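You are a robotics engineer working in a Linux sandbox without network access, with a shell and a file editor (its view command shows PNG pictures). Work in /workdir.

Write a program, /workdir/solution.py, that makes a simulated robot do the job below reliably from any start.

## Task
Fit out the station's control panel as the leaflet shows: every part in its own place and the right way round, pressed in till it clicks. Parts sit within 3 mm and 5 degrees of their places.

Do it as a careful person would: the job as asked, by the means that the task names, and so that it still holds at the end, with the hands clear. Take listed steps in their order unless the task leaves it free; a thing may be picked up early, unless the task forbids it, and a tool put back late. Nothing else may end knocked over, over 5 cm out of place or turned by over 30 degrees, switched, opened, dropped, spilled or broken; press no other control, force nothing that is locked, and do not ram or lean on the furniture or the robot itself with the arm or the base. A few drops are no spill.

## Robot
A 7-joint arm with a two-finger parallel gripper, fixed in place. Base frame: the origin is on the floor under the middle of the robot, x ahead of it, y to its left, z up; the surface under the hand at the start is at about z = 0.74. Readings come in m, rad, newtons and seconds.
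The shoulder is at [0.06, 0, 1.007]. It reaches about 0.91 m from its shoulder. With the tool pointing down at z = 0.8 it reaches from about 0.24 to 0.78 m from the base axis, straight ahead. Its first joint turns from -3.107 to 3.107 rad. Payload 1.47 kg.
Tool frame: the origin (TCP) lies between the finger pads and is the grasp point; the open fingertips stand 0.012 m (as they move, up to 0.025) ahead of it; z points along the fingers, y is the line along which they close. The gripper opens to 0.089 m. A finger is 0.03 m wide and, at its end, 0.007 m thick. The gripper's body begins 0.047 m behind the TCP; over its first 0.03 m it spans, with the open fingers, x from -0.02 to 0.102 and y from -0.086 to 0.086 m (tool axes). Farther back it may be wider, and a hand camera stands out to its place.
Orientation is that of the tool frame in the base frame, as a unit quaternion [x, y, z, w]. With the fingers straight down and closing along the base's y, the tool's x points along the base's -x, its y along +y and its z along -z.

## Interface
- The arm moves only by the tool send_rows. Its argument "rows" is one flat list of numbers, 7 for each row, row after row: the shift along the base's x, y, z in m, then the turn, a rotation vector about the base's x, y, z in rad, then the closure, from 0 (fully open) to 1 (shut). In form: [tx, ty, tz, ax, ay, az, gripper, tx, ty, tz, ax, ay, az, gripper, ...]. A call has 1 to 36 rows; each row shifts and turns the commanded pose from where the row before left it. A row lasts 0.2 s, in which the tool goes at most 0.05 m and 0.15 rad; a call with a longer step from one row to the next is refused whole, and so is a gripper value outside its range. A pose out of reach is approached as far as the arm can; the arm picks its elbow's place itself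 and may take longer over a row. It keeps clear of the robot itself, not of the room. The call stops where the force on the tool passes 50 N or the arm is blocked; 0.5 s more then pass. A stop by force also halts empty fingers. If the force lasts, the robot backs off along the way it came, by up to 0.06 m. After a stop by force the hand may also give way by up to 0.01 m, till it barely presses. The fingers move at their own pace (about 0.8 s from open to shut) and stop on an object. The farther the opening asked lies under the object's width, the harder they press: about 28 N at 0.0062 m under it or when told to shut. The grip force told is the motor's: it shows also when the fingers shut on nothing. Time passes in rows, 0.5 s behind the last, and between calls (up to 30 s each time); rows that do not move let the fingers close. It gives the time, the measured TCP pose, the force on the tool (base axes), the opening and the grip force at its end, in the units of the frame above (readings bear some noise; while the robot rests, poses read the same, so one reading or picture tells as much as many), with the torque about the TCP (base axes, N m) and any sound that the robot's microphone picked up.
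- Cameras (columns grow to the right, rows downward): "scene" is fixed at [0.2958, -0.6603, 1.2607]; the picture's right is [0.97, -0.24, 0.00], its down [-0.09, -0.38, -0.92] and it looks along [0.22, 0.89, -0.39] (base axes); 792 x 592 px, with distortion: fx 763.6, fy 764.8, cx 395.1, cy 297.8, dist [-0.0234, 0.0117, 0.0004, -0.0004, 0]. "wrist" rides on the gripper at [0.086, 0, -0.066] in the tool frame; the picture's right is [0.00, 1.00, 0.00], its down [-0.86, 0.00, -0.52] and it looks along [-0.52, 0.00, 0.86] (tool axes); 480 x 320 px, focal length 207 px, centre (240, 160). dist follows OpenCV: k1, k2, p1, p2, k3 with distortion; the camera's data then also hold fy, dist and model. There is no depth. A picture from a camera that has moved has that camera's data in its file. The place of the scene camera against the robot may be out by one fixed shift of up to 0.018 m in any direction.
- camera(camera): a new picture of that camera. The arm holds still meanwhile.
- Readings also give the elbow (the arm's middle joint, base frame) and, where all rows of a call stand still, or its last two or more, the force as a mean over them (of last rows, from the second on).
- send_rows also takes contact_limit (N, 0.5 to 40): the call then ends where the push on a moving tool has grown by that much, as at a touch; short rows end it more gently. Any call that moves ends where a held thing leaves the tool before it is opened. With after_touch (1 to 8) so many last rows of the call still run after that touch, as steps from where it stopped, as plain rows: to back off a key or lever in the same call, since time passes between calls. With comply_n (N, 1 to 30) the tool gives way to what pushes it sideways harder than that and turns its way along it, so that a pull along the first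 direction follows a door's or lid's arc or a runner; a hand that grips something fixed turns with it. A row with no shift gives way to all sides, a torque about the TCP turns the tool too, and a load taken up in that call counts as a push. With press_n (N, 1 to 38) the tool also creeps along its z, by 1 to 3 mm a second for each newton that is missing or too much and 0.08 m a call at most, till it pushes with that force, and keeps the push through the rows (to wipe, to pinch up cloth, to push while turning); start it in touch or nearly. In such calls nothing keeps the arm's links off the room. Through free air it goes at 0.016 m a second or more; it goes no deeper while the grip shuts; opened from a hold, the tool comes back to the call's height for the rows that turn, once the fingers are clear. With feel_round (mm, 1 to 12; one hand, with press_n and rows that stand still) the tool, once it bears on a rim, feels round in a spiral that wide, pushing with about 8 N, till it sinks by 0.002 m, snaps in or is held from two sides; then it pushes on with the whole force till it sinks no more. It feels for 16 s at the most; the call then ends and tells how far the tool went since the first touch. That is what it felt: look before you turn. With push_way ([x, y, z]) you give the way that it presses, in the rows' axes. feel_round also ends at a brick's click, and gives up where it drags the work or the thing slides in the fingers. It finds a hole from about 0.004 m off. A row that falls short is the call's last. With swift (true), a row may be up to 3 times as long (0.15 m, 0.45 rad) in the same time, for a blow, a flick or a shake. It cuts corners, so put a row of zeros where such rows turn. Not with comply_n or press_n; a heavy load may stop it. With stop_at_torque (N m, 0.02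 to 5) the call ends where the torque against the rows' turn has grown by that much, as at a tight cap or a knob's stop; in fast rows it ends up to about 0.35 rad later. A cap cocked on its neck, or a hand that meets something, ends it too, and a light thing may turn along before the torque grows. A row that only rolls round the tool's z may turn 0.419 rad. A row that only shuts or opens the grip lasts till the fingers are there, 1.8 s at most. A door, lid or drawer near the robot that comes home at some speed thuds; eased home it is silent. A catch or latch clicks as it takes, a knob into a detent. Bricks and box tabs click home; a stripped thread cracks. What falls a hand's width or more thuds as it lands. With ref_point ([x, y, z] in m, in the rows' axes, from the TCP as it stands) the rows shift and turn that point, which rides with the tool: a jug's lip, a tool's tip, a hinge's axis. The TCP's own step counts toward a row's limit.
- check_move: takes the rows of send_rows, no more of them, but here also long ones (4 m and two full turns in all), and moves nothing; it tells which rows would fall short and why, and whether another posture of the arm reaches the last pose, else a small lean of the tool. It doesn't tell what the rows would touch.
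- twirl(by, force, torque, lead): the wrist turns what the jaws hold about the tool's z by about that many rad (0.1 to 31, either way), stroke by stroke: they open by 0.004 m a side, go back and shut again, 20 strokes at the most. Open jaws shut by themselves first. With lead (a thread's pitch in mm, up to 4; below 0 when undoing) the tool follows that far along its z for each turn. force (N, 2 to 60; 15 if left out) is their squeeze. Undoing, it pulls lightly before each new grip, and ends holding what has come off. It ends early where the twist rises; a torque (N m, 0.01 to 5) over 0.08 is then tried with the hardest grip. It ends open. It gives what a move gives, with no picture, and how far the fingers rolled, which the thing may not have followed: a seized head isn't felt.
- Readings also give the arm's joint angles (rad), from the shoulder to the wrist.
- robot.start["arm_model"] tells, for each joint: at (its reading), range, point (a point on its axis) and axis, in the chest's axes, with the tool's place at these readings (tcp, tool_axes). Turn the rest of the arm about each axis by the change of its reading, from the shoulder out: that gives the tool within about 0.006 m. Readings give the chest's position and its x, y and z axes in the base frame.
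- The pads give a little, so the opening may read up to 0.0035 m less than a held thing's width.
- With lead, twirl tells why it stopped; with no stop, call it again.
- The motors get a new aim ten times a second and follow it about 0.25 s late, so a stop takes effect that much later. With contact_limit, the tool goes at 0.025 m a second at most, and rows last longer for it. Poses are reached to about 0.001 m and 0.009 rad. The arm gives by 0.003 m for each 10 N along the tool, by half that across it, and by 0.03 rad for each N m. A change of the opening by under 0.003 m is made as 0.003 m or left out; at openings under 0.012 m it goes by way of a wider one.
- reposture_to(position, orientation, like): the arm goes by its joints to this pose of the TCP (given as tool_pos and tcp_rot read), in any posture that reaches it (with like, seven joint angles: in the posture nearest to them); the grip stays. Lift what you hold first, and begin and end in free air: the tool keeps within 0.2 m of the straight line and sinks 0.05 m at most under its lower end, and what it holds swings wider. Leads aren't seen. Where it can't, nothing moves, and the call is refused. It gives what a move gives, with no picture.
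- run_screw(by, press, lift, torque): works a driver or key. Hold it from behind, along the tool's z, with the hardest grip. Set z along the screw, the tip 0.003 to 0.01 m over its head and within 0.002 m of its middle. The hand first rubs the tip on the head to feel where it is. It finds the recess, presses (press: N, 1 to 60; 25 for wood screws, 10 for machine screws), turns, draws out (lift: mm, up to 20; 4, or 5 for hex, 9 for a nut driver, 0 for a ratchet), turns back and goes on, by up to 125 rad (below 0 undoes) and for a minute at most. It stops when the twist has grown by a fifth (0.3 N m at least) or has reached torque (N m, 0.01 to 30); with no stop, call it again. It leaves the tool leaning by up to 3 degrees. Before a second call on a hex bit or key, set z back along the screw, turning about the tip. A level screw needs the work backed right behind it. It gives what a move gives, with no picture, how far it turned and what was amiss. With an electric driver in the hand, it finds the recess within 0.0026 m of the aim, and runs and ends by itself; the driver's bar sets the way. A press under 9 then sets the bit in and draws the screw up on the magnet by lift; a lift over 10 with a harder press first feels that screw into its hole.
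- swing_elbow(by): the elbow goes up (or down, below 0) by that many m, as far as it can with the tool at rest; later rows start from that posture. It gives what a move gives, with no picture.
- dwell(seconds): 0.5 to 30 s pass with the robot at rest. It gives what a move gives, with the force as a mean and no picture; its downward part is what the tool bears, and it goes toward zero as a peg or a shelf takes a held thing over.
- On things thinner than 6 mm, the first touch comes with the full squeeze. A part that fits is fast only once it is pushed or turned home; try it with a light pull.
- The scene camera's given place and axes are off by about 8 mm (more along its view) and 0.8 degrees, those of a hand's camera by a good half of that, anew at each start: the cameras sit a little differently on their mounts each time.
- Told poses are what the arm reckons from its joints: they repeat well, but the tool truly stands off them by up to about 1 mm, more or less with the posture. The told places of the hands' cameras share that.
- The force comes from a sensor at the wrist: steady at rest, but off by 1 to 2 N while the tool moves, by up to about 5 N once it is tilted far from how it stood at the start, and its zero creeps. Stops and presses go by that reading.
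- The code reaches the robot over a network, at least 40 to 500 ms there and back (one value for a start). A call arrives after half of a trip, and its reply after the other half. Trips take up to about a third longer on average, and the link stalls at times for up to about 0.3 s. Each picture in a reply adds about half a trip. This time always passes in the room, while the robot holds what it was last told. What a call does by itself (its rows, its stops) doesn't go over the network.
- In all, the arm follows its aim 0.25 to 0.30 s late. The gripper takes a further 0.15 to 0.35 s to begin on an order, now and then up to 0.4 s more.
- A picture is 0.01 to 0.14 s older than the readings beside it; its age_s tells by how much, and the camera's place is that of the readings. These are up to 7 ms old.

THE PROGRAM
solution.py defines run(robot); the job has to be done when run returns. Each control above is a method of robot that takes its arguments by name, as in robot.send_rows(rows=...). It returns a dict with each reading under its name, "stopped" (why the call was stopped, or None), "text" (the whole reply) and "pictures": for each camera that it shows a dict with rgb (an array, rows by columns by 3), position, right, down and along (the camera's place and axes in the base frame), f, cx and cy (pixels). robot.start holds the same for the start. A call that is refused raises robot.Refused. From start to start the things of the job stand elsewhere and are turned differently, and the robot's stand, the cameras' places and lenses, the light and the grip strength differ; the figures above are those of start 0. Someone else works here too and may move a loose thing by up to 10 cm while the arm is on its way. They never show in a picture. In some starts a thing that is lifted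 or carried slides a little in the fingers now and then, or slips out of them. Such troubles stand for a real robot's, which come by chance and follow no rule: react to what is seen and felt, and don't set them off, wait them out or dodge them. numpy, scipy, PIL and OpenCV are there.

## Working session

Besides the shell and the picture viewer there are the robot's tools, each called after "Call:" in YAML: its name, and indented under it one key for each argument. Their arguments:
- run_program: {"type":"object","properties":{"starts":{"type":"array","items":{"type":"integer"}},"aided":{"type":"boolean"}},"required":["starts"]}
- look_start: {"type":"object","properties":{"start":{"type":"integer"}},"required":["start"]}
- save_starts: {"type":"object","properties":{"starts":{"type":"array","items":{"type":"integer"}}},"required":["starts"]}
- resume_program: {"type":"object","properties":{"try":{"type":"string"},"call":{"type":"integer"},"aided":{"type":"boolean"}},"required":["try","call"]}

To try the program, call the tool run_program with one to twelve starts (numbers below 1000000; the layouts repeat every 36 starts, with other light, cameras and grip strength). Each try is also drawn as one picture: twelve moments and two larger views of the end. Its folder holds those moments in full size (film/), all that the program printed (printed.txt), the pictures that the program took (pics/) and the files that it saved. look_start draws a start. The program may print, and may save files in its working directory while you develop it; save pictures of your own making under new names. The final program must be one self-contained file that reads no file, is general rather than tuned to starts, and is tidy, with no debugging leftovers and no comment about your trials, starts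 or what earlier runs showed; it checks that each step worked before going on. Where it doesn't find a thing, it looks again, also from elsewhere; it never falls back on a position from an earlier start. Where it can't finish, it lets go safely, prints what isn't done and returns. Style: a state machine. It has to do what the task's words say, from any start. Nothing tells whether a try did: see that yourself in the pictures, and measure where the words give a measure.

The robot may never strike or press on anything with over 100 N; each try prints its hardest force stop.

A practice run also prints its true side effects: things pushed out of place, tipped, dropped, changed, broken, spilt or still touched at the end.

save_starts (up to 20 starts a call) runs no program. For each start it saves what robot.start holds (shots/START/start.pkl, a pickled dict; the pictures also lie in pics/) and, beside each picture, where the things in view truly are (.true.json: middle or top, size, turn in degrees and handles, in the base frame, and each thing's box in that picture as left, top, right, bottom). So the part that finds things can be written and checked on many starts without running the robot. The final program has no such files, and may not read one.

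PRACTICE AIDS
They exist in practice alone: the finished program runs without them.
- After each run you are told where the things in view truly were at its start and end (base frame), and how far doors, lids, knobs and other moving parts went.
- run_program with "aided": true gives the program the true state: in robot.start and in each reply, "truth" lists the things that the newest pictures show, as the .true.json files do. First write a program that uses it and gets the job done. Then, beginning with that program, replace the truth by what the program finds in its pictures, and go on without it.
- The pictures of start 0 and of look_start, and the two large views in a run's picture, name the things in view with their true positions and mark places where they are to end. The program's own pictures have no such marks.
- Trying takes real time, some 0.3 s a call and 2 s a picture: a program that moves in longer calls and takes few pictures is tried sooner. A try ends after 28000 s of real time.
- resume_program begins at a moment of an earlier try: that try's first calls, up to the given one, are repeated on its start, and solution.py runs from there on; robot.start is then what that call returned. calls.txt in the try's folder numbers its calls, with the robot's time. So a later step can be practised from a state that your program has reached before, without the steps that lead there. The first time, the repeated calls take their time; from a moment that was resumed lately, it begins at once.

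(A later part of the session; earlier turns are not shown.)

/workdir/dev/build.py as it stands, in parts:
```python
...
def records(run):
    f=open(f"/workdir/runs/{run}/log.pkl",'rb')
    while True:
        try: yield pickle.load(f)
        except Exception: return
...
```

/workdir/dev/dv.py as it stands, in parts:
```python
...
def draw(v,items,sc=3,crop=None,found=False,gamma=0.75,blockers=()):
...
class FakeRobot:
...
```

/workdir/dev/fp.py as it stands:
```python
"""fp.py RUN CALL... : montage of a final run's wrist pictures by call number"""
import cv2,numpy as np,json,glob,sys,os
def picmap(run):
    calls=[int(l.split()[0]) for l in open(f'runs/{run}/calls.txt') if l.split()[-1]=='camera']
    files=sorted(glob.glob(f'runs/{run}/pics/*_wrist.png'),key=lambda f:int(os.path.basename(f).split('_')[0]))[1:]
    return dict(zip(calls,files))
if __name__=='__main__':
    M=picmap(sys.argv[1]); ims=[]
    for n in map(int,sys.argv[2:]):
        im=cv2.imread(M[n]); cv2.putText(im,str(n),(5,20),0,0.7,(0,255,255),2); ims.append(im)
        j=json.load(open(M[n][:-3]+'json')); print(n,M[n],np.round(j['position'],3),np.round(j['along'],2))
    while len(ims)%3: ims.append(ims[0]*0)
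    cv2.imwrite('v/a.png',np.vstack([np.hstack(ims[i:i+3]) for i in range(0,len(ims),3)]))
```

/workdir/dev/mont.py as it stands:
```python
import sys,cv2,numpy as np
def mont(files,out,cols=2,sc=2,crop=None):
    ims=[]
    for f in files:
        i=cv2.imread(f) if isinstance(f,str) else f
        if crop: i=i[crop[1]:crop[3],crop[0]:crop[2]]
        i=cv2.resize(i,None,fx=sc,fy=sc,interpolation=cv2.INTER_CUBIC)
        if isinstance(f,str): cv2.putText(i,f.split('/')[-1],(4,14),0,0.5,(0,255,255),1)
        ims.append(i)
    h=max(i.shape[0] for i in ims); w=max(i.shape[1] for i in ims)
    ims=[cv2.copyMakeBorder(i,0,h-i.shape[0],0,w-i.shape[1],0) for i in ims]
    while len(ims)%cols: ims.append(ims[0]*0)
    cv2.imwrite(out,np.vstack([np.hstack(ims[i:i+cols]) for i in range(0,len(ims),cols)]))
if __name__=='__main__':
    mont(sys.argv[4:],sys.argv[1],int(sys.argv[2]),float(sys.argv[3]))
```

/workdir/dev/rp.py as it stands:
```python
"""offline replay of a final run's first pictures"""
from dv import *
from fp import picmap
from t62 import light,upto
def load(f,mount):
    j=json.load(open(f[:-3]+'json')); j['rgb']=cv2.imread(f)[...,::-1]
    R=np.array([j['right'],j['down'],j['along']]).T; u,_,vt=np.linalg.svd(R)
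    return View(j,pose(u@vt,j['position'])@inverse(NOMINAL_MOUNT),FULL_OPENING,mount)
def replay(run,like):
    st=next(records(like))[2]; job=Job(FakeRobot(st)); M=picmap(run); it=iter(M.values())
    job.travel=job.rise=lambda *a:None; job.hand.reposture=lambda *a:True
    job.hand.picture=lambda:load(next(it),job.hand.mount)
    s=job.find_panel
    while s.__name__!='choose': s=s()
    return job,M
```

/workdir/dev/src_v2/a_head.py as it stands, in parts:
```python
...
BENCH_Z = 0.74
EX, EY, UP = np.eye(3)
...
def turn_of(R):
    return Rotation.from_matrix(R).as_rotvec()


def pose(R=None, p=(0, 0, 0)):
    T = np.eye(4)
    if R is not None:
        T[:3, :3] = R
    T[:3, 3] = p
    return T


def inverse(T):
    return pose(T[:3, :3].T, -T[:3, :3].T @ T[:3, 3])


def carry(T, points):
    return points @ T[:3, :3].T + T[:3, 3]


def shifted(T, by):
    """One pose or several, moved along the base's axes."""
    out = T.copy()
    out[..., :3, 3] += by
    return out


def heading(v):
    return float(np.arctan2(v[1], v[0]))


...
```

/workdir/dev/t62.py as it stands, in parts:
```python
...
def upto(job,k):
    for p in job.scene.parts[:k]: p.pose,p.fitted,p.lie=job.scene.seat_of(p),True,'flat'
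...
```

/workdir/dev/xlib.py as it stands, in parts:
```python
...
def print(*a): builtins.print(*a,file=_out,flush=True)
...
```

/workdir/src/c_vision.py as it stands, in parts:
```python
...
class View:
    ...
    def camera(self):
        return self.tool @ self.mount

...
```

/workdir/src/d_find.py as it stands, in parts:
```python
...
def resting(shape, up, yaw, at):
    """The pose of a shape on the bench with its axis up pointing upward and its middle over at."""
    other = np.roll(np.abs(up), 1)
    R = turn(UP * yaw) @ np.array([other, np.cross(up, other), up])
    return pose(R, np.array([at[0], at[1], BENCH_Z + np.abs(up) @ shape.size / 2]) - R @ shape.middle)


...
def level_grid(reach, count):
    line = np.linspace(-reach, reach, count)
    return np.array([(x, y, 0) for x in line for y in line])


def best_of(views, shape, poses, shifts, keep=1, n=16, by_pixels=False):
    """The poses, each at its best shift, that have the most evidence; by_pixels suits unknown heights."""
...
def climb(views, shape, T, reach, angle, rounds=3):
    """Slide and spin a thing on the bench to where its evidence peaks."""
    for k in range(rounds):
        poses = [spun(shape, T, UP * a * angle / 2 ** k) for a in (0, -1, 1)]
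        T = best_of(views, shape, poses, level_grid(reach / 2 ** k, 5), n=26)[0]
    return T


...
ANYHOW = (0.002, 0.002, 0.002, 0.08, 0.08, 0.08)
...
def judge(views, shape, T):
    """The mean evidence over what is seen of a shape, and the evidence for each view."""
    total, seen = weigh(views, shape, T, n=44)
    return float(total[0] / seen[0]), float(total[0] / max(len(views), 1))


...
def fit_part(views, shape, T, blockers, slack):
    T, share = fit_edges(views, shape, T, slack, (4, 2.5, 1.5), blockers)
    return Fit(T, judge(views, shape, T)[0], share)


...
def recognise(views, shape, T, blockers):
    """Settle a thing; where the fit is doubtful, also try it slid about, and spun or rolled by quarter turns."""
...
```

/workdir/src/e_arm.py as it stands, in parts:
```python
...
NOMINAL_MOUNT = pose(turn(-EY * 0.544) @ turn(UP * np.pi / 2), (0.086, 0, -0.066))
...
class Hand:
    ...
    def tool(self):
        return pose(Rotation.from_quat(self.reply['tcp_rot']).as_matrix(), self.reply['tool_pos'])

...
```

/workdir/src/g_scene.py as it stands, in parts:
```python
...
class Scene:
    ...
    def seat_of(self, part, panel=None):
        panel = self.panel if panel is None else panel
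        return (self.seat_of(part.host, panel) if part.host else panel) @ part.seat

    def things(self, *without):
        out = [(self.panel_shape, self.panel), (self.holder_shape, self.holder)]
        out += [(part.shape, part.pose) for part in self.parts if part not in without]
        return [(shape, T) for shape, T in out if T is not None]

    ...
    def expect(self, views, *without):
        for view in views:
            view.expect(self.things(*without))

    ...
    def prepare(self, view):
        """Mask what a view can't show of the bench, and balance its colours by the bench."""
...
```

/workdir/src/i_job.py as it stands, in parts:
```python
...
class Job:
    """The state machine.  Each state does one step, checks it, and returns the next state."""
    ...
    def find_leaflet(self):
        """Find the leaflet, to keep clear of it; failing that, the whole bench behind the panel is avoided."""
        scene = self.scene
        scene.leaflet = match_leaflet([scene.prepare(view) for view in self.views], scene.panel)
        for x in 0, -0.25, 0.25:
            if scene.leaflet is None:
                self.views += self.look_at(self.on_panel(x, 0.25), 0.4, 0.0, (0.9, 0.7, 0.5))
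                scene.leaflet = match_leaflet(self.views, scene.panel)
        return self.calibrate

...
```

View /workdir/v/a.png

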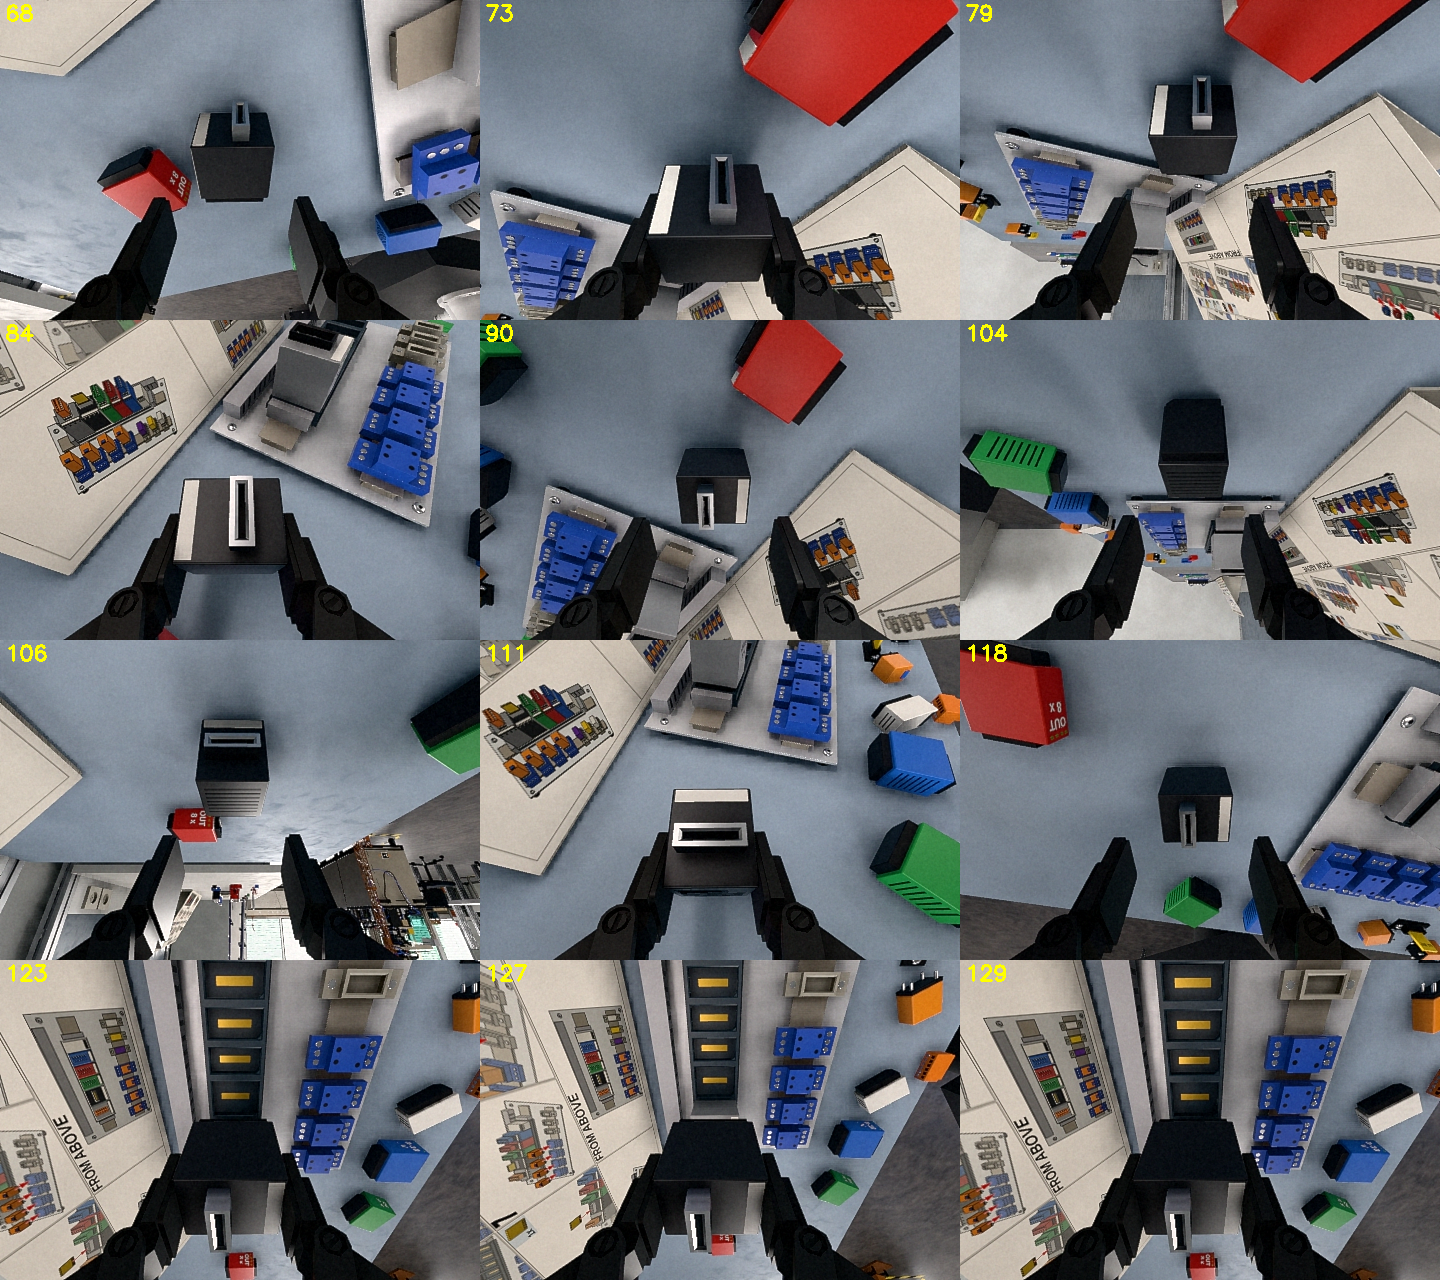

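```bash
cd /workdir; cat dev/dv.py | head -80; cat dev/mkres.py; cat dev/t62.py | head -30
```

```text
import sys,pickle,json,time,glob,os
sys.path.insert(0,'/workdir/dev')
from mont import mont
def note(*a): print(*[np.round(x,3).tolist() if isinstance(x,(float,np.ndarray,np.floating,tuple)) else x for x in a])
for _f in sorted(glob.glob('/workdir/src/*.py')): exec(compile(open(_f).read(),_f,'exec'))
np.set_printoptions(suppress=True,precision=4,linewidth=170)
def mkview(r,mount,cam='wrist'):
    st=r.get('state',r); p=r['pictures'][cam]
    if cam=='scene':
        p=dict(p); K=np.array([[p['f'],0,p['cx']],[0,p['fy'],p['cy']],[0,0,1]]); K2=K.copy(); K2[1,1]=p['f']
        p['rgb']=cv2.undistort(p['rgb'],K,np.array(p['dist']),None,K2)
    return View(p,pose(Rotation.from_quat(st['tcp_rot']).as_matrix(),st['tool_pos']),st['gripper_width'],mount)
def draw(v,items,sc=3,crop=None,found=False,gamma=0.75,blockers=()):
    im=cv2.resize((255*(np.clip(v.raw,0,255)/255)**gamma).astype(np.uint8)[...,::-1],None,fx=sc,fy=sc,interpolation=cv2.INTER_CUBIC); im=np.ascontiguousarray(im); P=[]
    for sh,T in items:
        o=Outline(v,sh,T,blockers)
        if not len(o.points): continue
        px=v.project(carry(T,o.points))[0]; P.append(px)
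        o.search(T,2); e=o.errors(T)[0]
        for q,ee,tr in zip(px,e,o.trust):
            cv2.circle(im,tuple(int(round(a)) for a in (q+.5)*sc-.5),1 if sc>2 else 0,(0,255,0) if abs(ee)<0.7 and tr>0.1 else (255,0,255),-1)
    if crop and P:
        c=(np.vstack(P).min(0)+np.vstack(P).max(0))/2*sc; im=cv2.getRectSubPix(im,(crop,crop),(float(round(c[0]))+.5,float(round(c[1]))+.5))
    return im
def fit_dims(groups,shape,iters=(3,2,2,1.5,1.5),free_mount=None,on_bench=True):
    """groups: list of [views,T]; frees all box faces; returns lo,hi offsets"""
    B=len(shape.lo); N=6*B+6*len(groups)+6
    tot=np.zeros(6*B)
    for reach in iters:
        H=np.zeros((N,N)); g=np.zeros(N)
        for gi,(views,T) in enumerate(groups):
            for v in views:
                o=Outline(v,shape,T,(),on_bench)
                if len(o.points)<5: continue
                o.search(T,reach); e,w_,gr=o.errors(T); w=o.trust*robust(e,1.2*reach)
                J=np.zeros((len(e),N)); gl=gr@T[:3,:3]; side=shape.edge_side[o.index]; ow=shape.edge_owner[o.index]
                for k in range(3):
                    m=np.flatnonzero(side[:,k]!=0); J[m,ow[m]*6+k+3*(side[m,k]>0)]=gl[m,k]
                J[:,6*B+6*gi:6*B+6*gi+6]=np.c_[gr,np.cross(w_-T[:3,3],gr)]
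                if free_mount is not None:
                    lo=carry(inverse(v.camera),w_); lg=gr@v.camera[:3,:3]; J[:,-6:]=np.c_[-lg,-np.cross(lo,lg)]
                H+=J.T@(J*w[:,None]); g+=J.T@(w*e)
        info=np.diag(H)[:6*B].copy()
        pr=np.r_[np.full(6*B,1/0.002**2),np.full(N-6*B,1/0.05**2)]
        if free_mount is not None:
            for gi in range(len(groups)): pr[6*B+6*gi+2:6*B+6*gi+5]=1e14
        g[:6*B]+=pr[:6*B]*tot
        s=-np.linalg.solve(H+np.diag(pr),g); tot+=s[:6*B]; d=s[:6*B].reshape(B,2,3)
        thin=(shape.hi-shape.lo)<0.2*MM; d[:,0][thin]=d[:,1][thin]
        shape.lo+=d[:,0]; shape.hi+=d[:,1]
        sd=shape.edge_side; shape.edge_point+=np.where(sd<0,d[shape.edge_owner,0],0)+np.where(sd>0,d[shape.edge_owner,1],0)
        for gi,gp in enumerate(groups): gp[1]=nudged(gp[1],s[6*B+6*gi:6*B+6*gi+6],gp[1][:3,3])
        if free_mount is not None: free_mount[:]=free_mount@pose(turn(s[-3:]),s[-6:-3])
    sg=(1/np.sqrt(info+1)).reshape(B,2,3)
    for b in range(B):
        print(b,COLOUR_NAMES[shape.colour[b]],' | '.join(' '.join(f'{a[b,k]*1000:7.2f}'+('?' if sg[b,j,k]>0.0004 else ' ') for j,a in enumerate((shape.lo,shape.hi))) for k in range(3)))
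from build import records
_W=open('/workdir/dev/wrap.py').read(); exec(_W[_W.index('def _restore'):_W.index('def mark')])
def mark(*a): pass
_RC={}
def recs(run):
    if run not in _RC: _RC[run]=list(records(run))
    return _RC[run]
class FakeRobot:
    class Refused(Exception): pass
    def __init__(s,st): s.start=st
def at(run,n,kind='pic'):
    """job and view at picture n (or job at state n)"""
    R=recs(run); job=Job(FakeRobot(R[0][2])); r=[r for r in R if r[0]==kind and r[1]<=n][-1]; _restore(job,r[3])
    if run[:3]<='011': job.hand.mount[:],job.scene.panel=recal(run)
    if kind!='pic': return job
    v=View(r[2]['wrist'],job.hand.tool,job.hand.opening,job.hand.mount); job.scene.prepare(v); return job,v
def tool_of(r): return pose(Rotation.from_quat(r['tcp_rot']).as_matrix(),r['tool_pos'])
_CAL={}
def recal(run):
    if run not in _CAL:
        R=recs(run); s=[r for r in R if r[0]=='state' and r[2]=='choose'][0][3]; m=NOMINAL_MOUNT@s['mount']
        V=[View(r[2]['wrist'],tool_of(r[3]['reply']),0.0888,m) for r in R if r[0]=='pic' and 3<r[1]<28]
        _CAL[run]=m,fit_mount(V,panel_shape(),s['scene']['panel'],m,(3,2,2,1.5,1.5))[0]
    return _CAL[run]
"""mkres.py RUN CALL NFITTED STOP PICS... : dev build that resumes a final run, its state rebuilt from pictures"""
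from rp import *
import dv,base64,build
_W=open('dev/wrap.py').read(); exec(_W[_W.index('def _snap'):_W.index('def _restore')])
dv.note=lambda *a:None
run,call,k,stop=sys.argv[1],*map(int,sys.argv[2:5])
job,M=replay(run,'032_start109'); s=job.scene; upto(job,k)
st=pickle.load(open(f'shots/{run.split("start")[1]}/start.pkl','rb')); st={a:b for a,b in st.items() if a!='pictures'}
V=[s.prepare(load(M[int(c)],job.hand.mount)) for c in sys.argv[5:]]
s.review(V); part=s.parts[k]
if part.pose is not None: part.lose()
s.locate(V,ALL_SIDES,part.last_seen*(1,1,0)+UP*BENCH_Z)
for p in s.loose: print(p.name,p.lie,p.pose is not None and p.middle); p.last_seen=None
part.lose()
for a in 'travel','rise': delattr(job,a)
d=_snap(job); d['reply']=None
res=base64.b64encode(pickle.dumps(dict(d,state='search',start=st))).decode()
w=open('dev/wrap.py').read().replace("    if snap: _restore(job,snap)","    if snap: snap['reply']=robot.start; snap['aim']=pose(Rotation.from_quat(robot.start['tcp_rot']).as_matrix(),robot.start['tool_pos']); _restore(job,snap)")
open('solution.py','w').write(build.src+f'\n_DROPS={{}}; _CHANCE=1; _SEED=0; _FIRST={call}; _STOP={stop}; _RESUME={res!r}\n'+w)
from dv import *
from dv import _restore
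import itertools
def light(run):
    "start and first 'choose' snapshot"
    st=None
    for r in records(run):
        if r[0]=='start': st=r[2]
        if r[0]=='state' and r[2]=='choose': 
            job=Job(FakeRobot(st)); _restore(job,r[3]); return job
def upto(job,k):
    for p in job.scene.parts[:k]: p.pose,p.fitted,p.lie=job.scene.seat_of(p),True,'flat'
if __name__=='__main__':
  for run in sys.argv[1:]:
    job=light(run); s=job.scene; upto(job,15); part=s.parts[15]
    print(run,'shoulder',s.shoulder,'part',part.pose[:3,3],'r',np.linalg.norm((part.middle-s.shoulder)[:2]),upper_side(part.pose),'leaflet',s.leaflet[:3,3],heading(s.leaflet[:3,0]))
    print(' in leaflet frame',carry(inverse(s.leaflet),part.middle))
    t=time.time(); m=job.planner.next_move(part); print(m and (m.grasp.hold,m.grasp.tool[:3,2]),time.time()-t)
    up=upper_side(part.pose)
    for name,c in (('turn',turning_grasps(part.shape,up,UP)),('shift',shifting_grasps(part.shape,up,21))):
        c=above_bench(c,part.pose); tools=part.pose@np.array([g.tool for g in c])
        q,ok=job.arm.solve(tools); ok2=job.arm.solve(withdrawn(tools,HOVER))[1]
        room=np.array([clearance(with_arm(job.arm,q[i:i+1],hand_solids(g.opening,g.width)),s.obstacles(part))[0] for i,g in enumerate(c)])
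        kinds={}
        for i,g in enumerate(c): kinds.setdefault(tuple(np.round(tools[i,:3,[0,2]],2).ravel()),[]).append(i)
        for k,ii in kinds.items(): print('  ',name,'x',np.array(k[:3]),'z',np.array(k[3:]),len(ii),ok[ii].sum(),(ok&ok2)[ii].sum(),round(room[ii].max(),4),q[ii[0]].round(2))
```

Call:
save_starts:
  starts: [150]

```text
shots/150: start.pkl, pics/000_scene.true.json, pics/000_wrist.true.json
```

```bash
cd /workdir; cat > dev/t88.py <<'EOF'
from rp import *
import dv,pickle
real=dv.note
dv.note=lambda *a: real(*a) if a[0] in('survey','calibrate','leaflet') else None
run='041_start150'
job,M=replay(run,'032_start109'); s=job.scene
dv.note=real
print('panel',s.panel[:3,3],np.degrees(heading(s.panel[:3,0])),'mount',1000*(inverse(NOMINAL_MOUNT)@job.hand.mount)[:3,3],np.degrees(turn_of((inverse(NOMINAL_MOUNT)@job.hand.mount)[:3,:3])))
for p in s.parts: print(p.name,p.pose is not None and p.middle)
upto(job,1); part=s.parts[1]
pickle.dump((s.panel,job.hand.mount,s.bench,s.leaflet,s.gain,[p.pose for p in s.parts]),open('/tmp/c150.pkl','wb'))
ims=[]
for c in 90,118,155,178,201,224,247,270,295:
    v=s.prepare(load(M[c],job.hand.mount)); s.expect([v],part)
    at=carry(v.tool,np.array([0,0,0.07])); at[2]=BENCH_Z
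    T=best_of([v],part.shape,[resting(part.shape,UP,y,at) for y in np.radians(np.arange(0,360,10))],level_grid(0.02,9))[0]
    f=recognise([v],part.shape,climb([v],part.shape,T,0.003,0.1),s.things(part))
    print(c,carry(f.pose,part.shape.middle),np.degrees(heading(f.pose[:3,0])),f.match,f.share,'in tool',1000*(inverse(v.tool)@f.pose)[:3,3])
    ims.append(draw(v,[(part.shape,f.pose)],sc=4,crop=480))
cv2.imwrite('v/a.png',np.vstack([np.hstack(ims[i:i+3]) for i in (0,3,6)]))
EOF
rm -f v/a.png; python dev/t88.py
```

```text
survey 0.872
leaflet 9056.081 0.973 [-0.112, 0.126, 0.005] 0.023
calibrate 0.866 [0.467, 0.396, 0.74]
panel [0.4668 0.396  0.74  ] -45.023844460245364 mount [ 3.3857 -1.6892  4.4966] [-0.0476  0.4215  0.3767]
power module [0.1873 0.5811 0.7607]
processor module [0.3058 0.5936 0.7611]
input module [0.1743 0.4491 0.7536]
output module [0.2447 0.6523 0.7536]
analogue module [0.2484 0.3735 0.7539]
end module [0.2991 0.3131 0.7519]
terminal block of the power module [0.278  0.2496 0.7482]
terminal block of the input module [0.5465 0.1978 0.7476]
terminal block of the output module [0.7047 0.1349 0.7478]
terminal block of the analogue module [0.7361 0.0688 0.7479]
memory card [0.4222 0.21   0.7604]
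relay 1 [0.3713 0.2396 0.7508]
relay 2 [0.5853 0.0691 0.751 ]
relay 3 [0.4329 0.1322 0.7509]
relay 4 [0.6477 0.292  0.7507]
purple fuse carrier [0.8489 0.2943 0.7475]
yellow fuse carrier [ 0.683  -0.0123  0.7476]
white fuse carrier [0.6959 0.3862 0.7474]
90 [0.3094 0.586  0.7731] 164.6391472422048 2.0042351665195826 0.8975070318256625 in tool [ -4.0726   0.0399 111.9937]
118 [0.2611 0.5862 0.7727] 60.01082929273728 1.5896779452109873 0.8882463835671087 in tool [ -3.0236   1.5667 112.2329]
155 [0.2607 0.611  0.7731] 179.92002968078774 1.7746928433057625 0.8487084034064938 in tool [ -2.9067  -0.125  112.2342]
178 [0.2601 0.5632 0.7731] -15.160871723428915 2.0663346021343294 0.8701487594193064 in tool [ -4.9009   0.1152 114.6593]
201 [0.3078 0.6107 0.773 ] 165.30590154363483 1.694159611906185 0.8797131785815357 in tool [ -2.7429  -0.8565 112.756 ]
224 [0.2609 0.5864 0.773 ] 119.76953874545114 1.532117758887479 0.7379129072693726 in tool [ -3.2481   0.6495 112.0334]
247 [0.2364 0.5626 0.773 ] -15.183960003651688 2.140911193839083 0.8601660013487326 in tool [ -3.9639  -0.5576 115.5899]
270 [0.308  0.5868 0.7727] 29.739017541226882 2.158665269933044 0.8704018811376965 in tool [ -3.6501  -0.9004 113.4198]
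295 [0.2844 0.6102 0.7731] 179.3974588336788 1.5271199274641638 0.8526191853716286 in tool [ -3.3173  -0.4225 112.0237]
```

View /workdir/v/a.png

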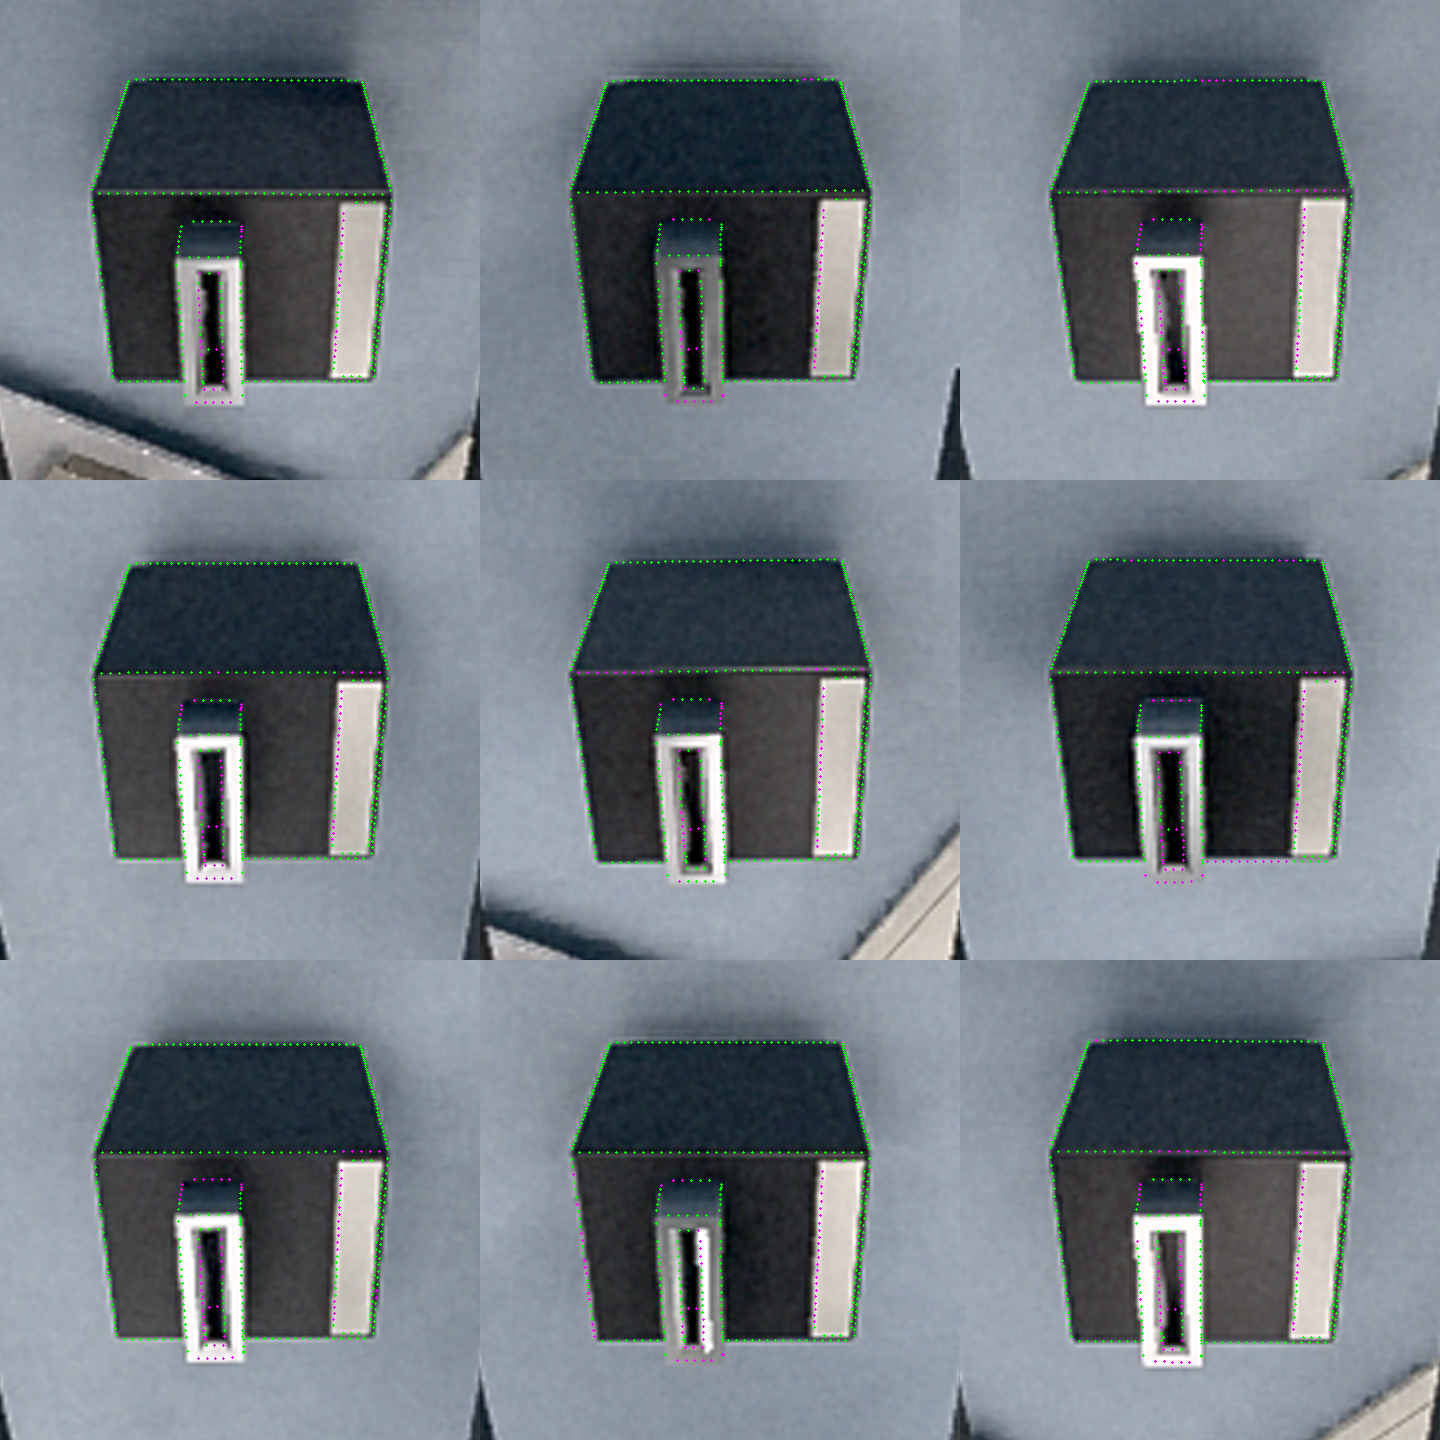

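```bash
cd /workdir; cat > solution.py <<'EOF'
import numpy as np
def run(robot):
    print(robot.start['text'][:1500])
    robot.camera(camera='wrist'); robot.camera(camera='scene')
EOF
```

```text
(no output)
```

Call:
resume_program:
  try: "041_start150"
  call: 124

```text
start 150: the program ran to its end; ended at 329 s after 2 calls; force stops 0; side effects: plc cpu is still touched; picture: runs/043_start150/film.png
truly, at the start (base frame, m): power module middle [0.187, 0.58, 0.761], turned 120.0 degrees; processor module middle [0.305, 0.593, 0.761], turned -160.0 degrees; input module middle [0.174, 0.449, 0.754], turned 21.0 degrees; output module middle [0.244, 0.652, 0.754], turned 46.0 degrees; analogue module middle [0.248, 0.373, 0.754], turned 45.0 degrees; end module middle [0.299, 0.312, 0.752], turned -8.0 degrees; orange terminal block middle [0.277, 0.249, 0.748], turned -135.0 degrees; green terminal block middle [0.545, 0.198, 0.748], turned 123.0 degrees; red terminal block middle [0.704, 0.134, 0.748], turned 22.0 degrees; blue terminal block middle [0.736, 0.068, 0.748], turned -8.0 degrees; memory card middle [0.421, 0.209, 0.76], turned -45.0 degrees; plug-in relay middle [0.432, 0.131, 0.751], turned -31.0 degrees; plug-in relay middle [0.371, 0.239, 0.751], turned 164.0 degrees; plug-in relay middle [0.585, 0.069, 0.751], turned -103.0 degrees; plug-in relay middle [0.647, 0.291, 0.751], turned -54.0 degrees; purple fuse carrier middle [0.848, 0.294, 0.747], turned 100.0 degrees
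truly, at the end (base frame, m): power module middle [0.437, 0.478, 0.799], turned -45.0 degrees; processor module middle [0.466, 0.45, 0.854], turned -45.0 degrees; input module middle [0.174, 0.449, 0.754], turned 21.0 degrees; output module middle [0.192, 0.712, 0.754], turned -37.0 degrees; analogue module middle [0.248, 0.373, 0.754], turned 45.0 degrees; end module middle [0.299, 0.312, 0.752], turned -8.0 degrees; orange terminal block middle [0.277, 0.249, 0.748], turned -135.0 degrees; green terminal block middle [0.545, 0.198, 0.748], turned 123.0 degrees; red terminal block middle [0.704, 0.134, 0.748], turned 22.0 degrees; blue terminal block middle [0.736, 0.068, 0.748], turned -8.0 degrees; memory card middle [0.421, 0.209, 0.76], turned -45.0 degrees; plug-in relay middle [0.432, 0.131, 0.751], turned -31.0 degrees; plug-in relay middle [0.371, 0.239, 0.751], turned 164.0 degrees; plug-in relay middle [0.585, 0.069, 0.751], turned -103.0 degrees; plug-in relay middle [0.647, 0.291, 0.751], turned -54.0 degrees; purple fuse carrier middle [0.848, 0.294, 0.747], turned 100.0 degrees
clock: 328.6
tool_pos: [0.4675, 0.4478, 0.8771]
tcp_rot: [0.923, -0.384, 0.001, 0.0]
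wrist_force: [0.1, -0.7, 0.4]
wrist_torque: [0.09, 0.03, -0.01]
gripper_width: 0.05
grasp_force: 27.4
joint angles: [1.051, 0.555, -0.276, 1.566, 0.164, 1.044, 1.522]
elbow: [0.1701, 0.164, 1.2299]
joints allow a turn about the tool's z of: [1.92, -5.061]
chest position: [-0.0001, -0.0, 1.0071]
chest axes: [[1.0, 0.0, 0.0], [0.0, 1.0, 0.0], [0.0, 0.0, 1.0]]
stopped in row 7: the force on the tool changed by as much as was asked; the commanded pose now lies on the row's line, as far along as the tool got
```

```bash
cd /workdir; sed -n 49,68p runs/041_start150/calls.txt; cat > dev/t89.py <<'EOF'
from rp import *
import dv,pickle
run='041_start150'; M=picmap(run)
job=Job(FakeRobot(next(records('032_start109'))[2])); s=job.scene
s.panel,job.hand.mount[:],s.bench,s.leaflet,s.gain,PP=pickle.load(open('/tmp/c150.pkl','rb'))
part=s.parts[0]; ims=[]
for c in 54,56,64,84,98,100,102,111,138:
    v=s.prepare(load(M[c],job.hand.mount)); s.expect([v],part)
    T=s.seat_of(part)
    if c<60: T=shifted(T,UP*(v.tool[2,3]-0.74-0.074))
    f=fit_part([v],part.shape,T,s.things(part),ANYHOW)
    off=inverse(s.seat_of(part))@f.pose
    print(c,1000*off[:3,3],np.degrees(turn_of(off[:3,:3])),f.match,f.share,judge([v],part.shape,T)[0],fit_part([v],part.shape,T,s.things(part),(1e-6,)*6).share)
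    ims.append(draw(v,[(part.shape,T)],sc=3 if c<70 else 6,crop=480))
cv2.imwrite('v/a.png',np.vstack([np.hstack(ims[i:i+3]) for i in (0,3,6)]))
EOF
rm -f v/a.png; python dev/t89.py
```

```text
49 144.8 s camera
50 148.9 s send_rows
51 150.9 s send_rows
52 152.4 s send_rows
53 156.3 s send_rows
54 156.5 s camera
55 158.7 s send_rows
56 158.9 s camera
57 161.4 s send_rows
58 163.1 s send_rows
59 164.8 s send_rows
60 166.1 s send_rows
61 167.4 s send_rows
62 169.2 s send_rows
63 171.2 s send_rows
64 171.3 s camera
65 177.2 s swing_elbow
66 178.3 s swing_elbow
67 181.9 s send_rows
68 182.1 s camera
54 [ 0.7033  0.0775 23.364 ] [-0.449   0.1431  0.2858] 1.8534352826515865 0.7063247900630467 1.883573289469671 0.5443266317623797
56 [-0.0438 -0.1098 12.7814] [-0.6615  0.7138  0.3769] 1.4184679929278128 0.645830400288801 1.373677976916951 0.48511336491918866
64 [-0.6675 -0.0299 -0.4776] [-0.1804  0.3752  0.0317] 1.6427916387318535 0.8872210475754408 1.6292337253015312 0.872855459573619
84 [ 1.0369 -0.1752 -0.124 ] [-0.4705 -0.0276 -0.0482] 1.0688016885087823 0.8461688327850702 1.0827183687359299 0.8029371613879288
98 [-21.6444   1.7498   0.2452] [ 1.2498 21.3833  1.026 ] 0.6977819894766069 0.5458135872427184 1.3686414468700496 0.42419786559357214
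100 [ 4.1554  0.563  -0.7704] [ 0.6571 -4.8416  0.5451] 1.5598057821795124 0.6488120418169344 1.3896850421881342 0.5992970826190774
102 [ 2.1261 -0.2228  3.6476] [-0.4206 -2.5958  2.4223] 0.2172831527648564 0.586166198419171 0.36377120701929133 0.44026088944200065
111 [-1.4956 -1.4398 -1.0305] [ 0.4605  2.8951 -0.5351] 0.7056235855597881 0.8687692137918429 0.7861006178483283 0.49042545240387025
138 [ 2.7814 -2.8176  0.5946] [-3.2752 -4.042  -0.8292] 1.0386022356854223 0.5562128017773315 1.0707519438677395 0.513687688171998
```

View /workdir/v/a.png

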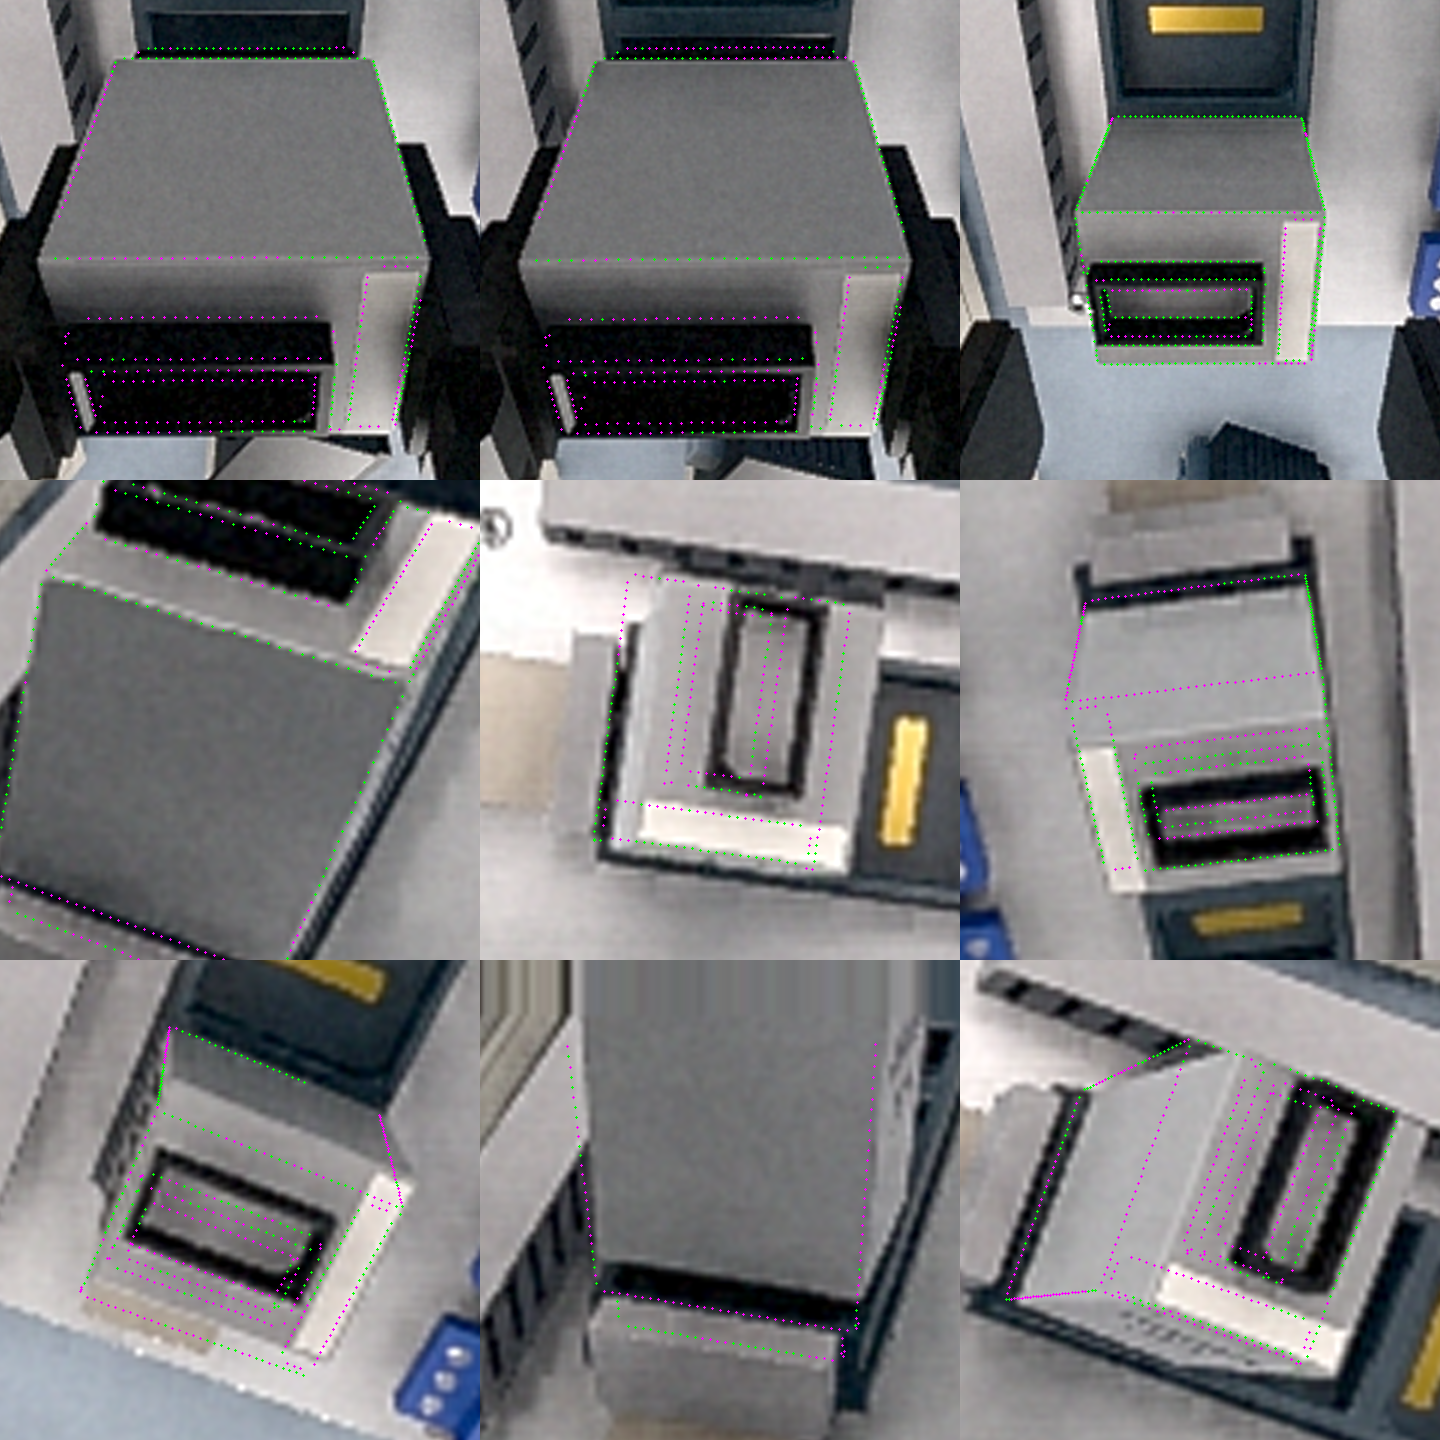

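```bash
cd /workdir; sed -n 90,99p runs/041_start150/calls.txt; cat > solution.py <<'EOF'
import numpy as np
def run(robot):
    print(robot.start['text'][:1500], robot.start.get('heard'))
    robot.camera(camera='wrist'); robot.camera(camera='scene')
    print(robot.dwell(seconds=1)['text'])
EOF
grep -rhoE "heard[^\n]{0,80}" runs/*/printed.txt | sed 's/[0-9.]\+/N/g' | sort | uniq -c | sort -rn | head -20; grep -l pop runs/*/printed.txt | head
```

```text
90 237.2 s camera
91 241.2 s send_rows
92 243.2 s send_rows
93 244.6 s send_rows
94 250.2 s send_rows
95 251.3 s send_rows
96 253.1 s send_rows
97 255.8 s send_rows
98 256.0 s camera
99 259.8 s send_rows
```

Call:
resume_program:
  try: "041_start150"
  call: 94

```text
start 150: the program ran to its end; ended at 253 s after 3 calls; force stops 0; side effects: plc cpu is still touched; picture: runs/044_start150/film.png
truly, at the start (base frame, m): power module middle [0.187, 0.58, 0.761], turned 120.0 degrees; processor module middle [0.305, 0.593, 0.761], turned -160.0 degrees; input module middle [0.174, 0.449, 0.754], turned 21.0 degrees; output module middle [0.244, 0.652, 0.754], turned 46.0 degrees; analogue module middle [0.248, 0.373, 0.754], turned 45.0 degrees; end module middle [0.299, 0.312, 0.752], turned -8.0 degrees; orange terminal block middle [0.277, 0.249, 0.748], turned -135.0 degrees; green terminal block middle [0.545, 0.198, 0.748], turned 123.0 degrees; red terminal block middle [0.704, 0.134, 0.748], turned 22.0 degrees; blue terminal block middle [0.736, 0.068, 0.748], turned -8.0 degrees; memory card middle [0.421, 0.209, 0.76], turned -45.0 degrees; plug-in relay middle [0.432, 0.131, 0.751], turned -31.0 degrees; plug-in relay middle [0.371, 0.239, 0.751], turned 164.0 degrees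; plug-in relay middle [0.585, 0.069, 0.751], turned -103.0 degrees; plug-in relay middle [0.647, 0.291, 0.751], turned -54.0 degrees; purple fuse carrier middle [0.848, 0.294, 0.747], turned 100.0 degrees
truly, at the end (base frame, m): power module middle [0.437, 0.478, 0.799], turned -45.0 degrees; processor module middle [0.413, 0.498, 0.861], turned 10.0 degrees; input module middle [0.174, 0.449, 0.754], turned 21.0 degrees; output module middle [0.244, 0.652, 0.754], turned 46.0 degrees; analogue module middle [0.248, 0.373, 0.754], turned 45.0 degrees; end module middle [0.299, 0.312, 0.752], turned -8.0 degrees; orange terminal block middle [0.277, 0.249, 0.748], turned -135.0 degrees; green terminal block middle [0.545, 0.198, 0.748], turned 123.0 degrees; red terminal block middle [0.704, 0.134, 0.748], turned 22.0 degrees; blue terminal block middle [0.736, 0.068, 0.748], turned -8.0 degrees; memory card middle [0.421, 0.209, 0.76], turned -45.0 degrees; plug-in relay middle [0.432, 0.131, 0.751], turned -31.0 degrees; plug-in relay middle [0.371, 0.239, 0.751], turned 164.0 degrees; plug-in relay middle [0.585, 0.069, 0.751], turned -103.0 degrees; plug-in relay middle [0.647, 0.291, 0.751], turned -54.0 degrees; purple fuse carrier middle [0.848, 0.294, 0.747], turned 100.0 degrees
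clock: 250.2
tool_pos: [0.426, 0.4867, 0.9085]
tcp_rot: [0.996, 0.084, -0.004, -0.013]
wrist_force: [0.4, -0.1, 0.5]
wrist_torque: [0.09, 0.09, 0.0]
gripper_width: 0.0393
grasp_force: 0.1
joint angles: [1.049, 0.515, -0.168, 1.52, 0.12, 1.101, 0.682]
elbow: [0.1621, 0.16, 1.2359]
joints allow a turn about the tool's z of: [2.618, -4.014]
chest position: [-0.0001, -0.0, 1.0071]
chest axes: [[1.0, -0.0001, 0.0], [0.0001, 1.0, 0.0], [0.0, 0.0, 1.0]]
stopped in row 22: the held thing left the tool; the commanded pose is now the measured one None
clock: 252.5
tool_pos: [0.4259, 0.4868, 0.9086]
tcp_rot: [0.996, 0.085, -0.004, -0.011]
wrist_force: [0.2, -0.5, -0.5]
mean force: [0.32, -0.3, -0.44]
wrist_torque: [0.11, 0.05, -0.01]
gripper_width: 0.0428
grasp_force: 0.1
joint angles: [1.051, 0.517, -0.169, 1.517, 0.117, 1.107, 0.682]
elbow: [0.1621, 0.16, 1.2359]
chest position: [-0.0001, -0.0, 1.0071]
chest axes: [[1.0, 0.0, 0.0], [0.0, 1.0, 0.0], [0.0, 0.0, 1.0]]
```

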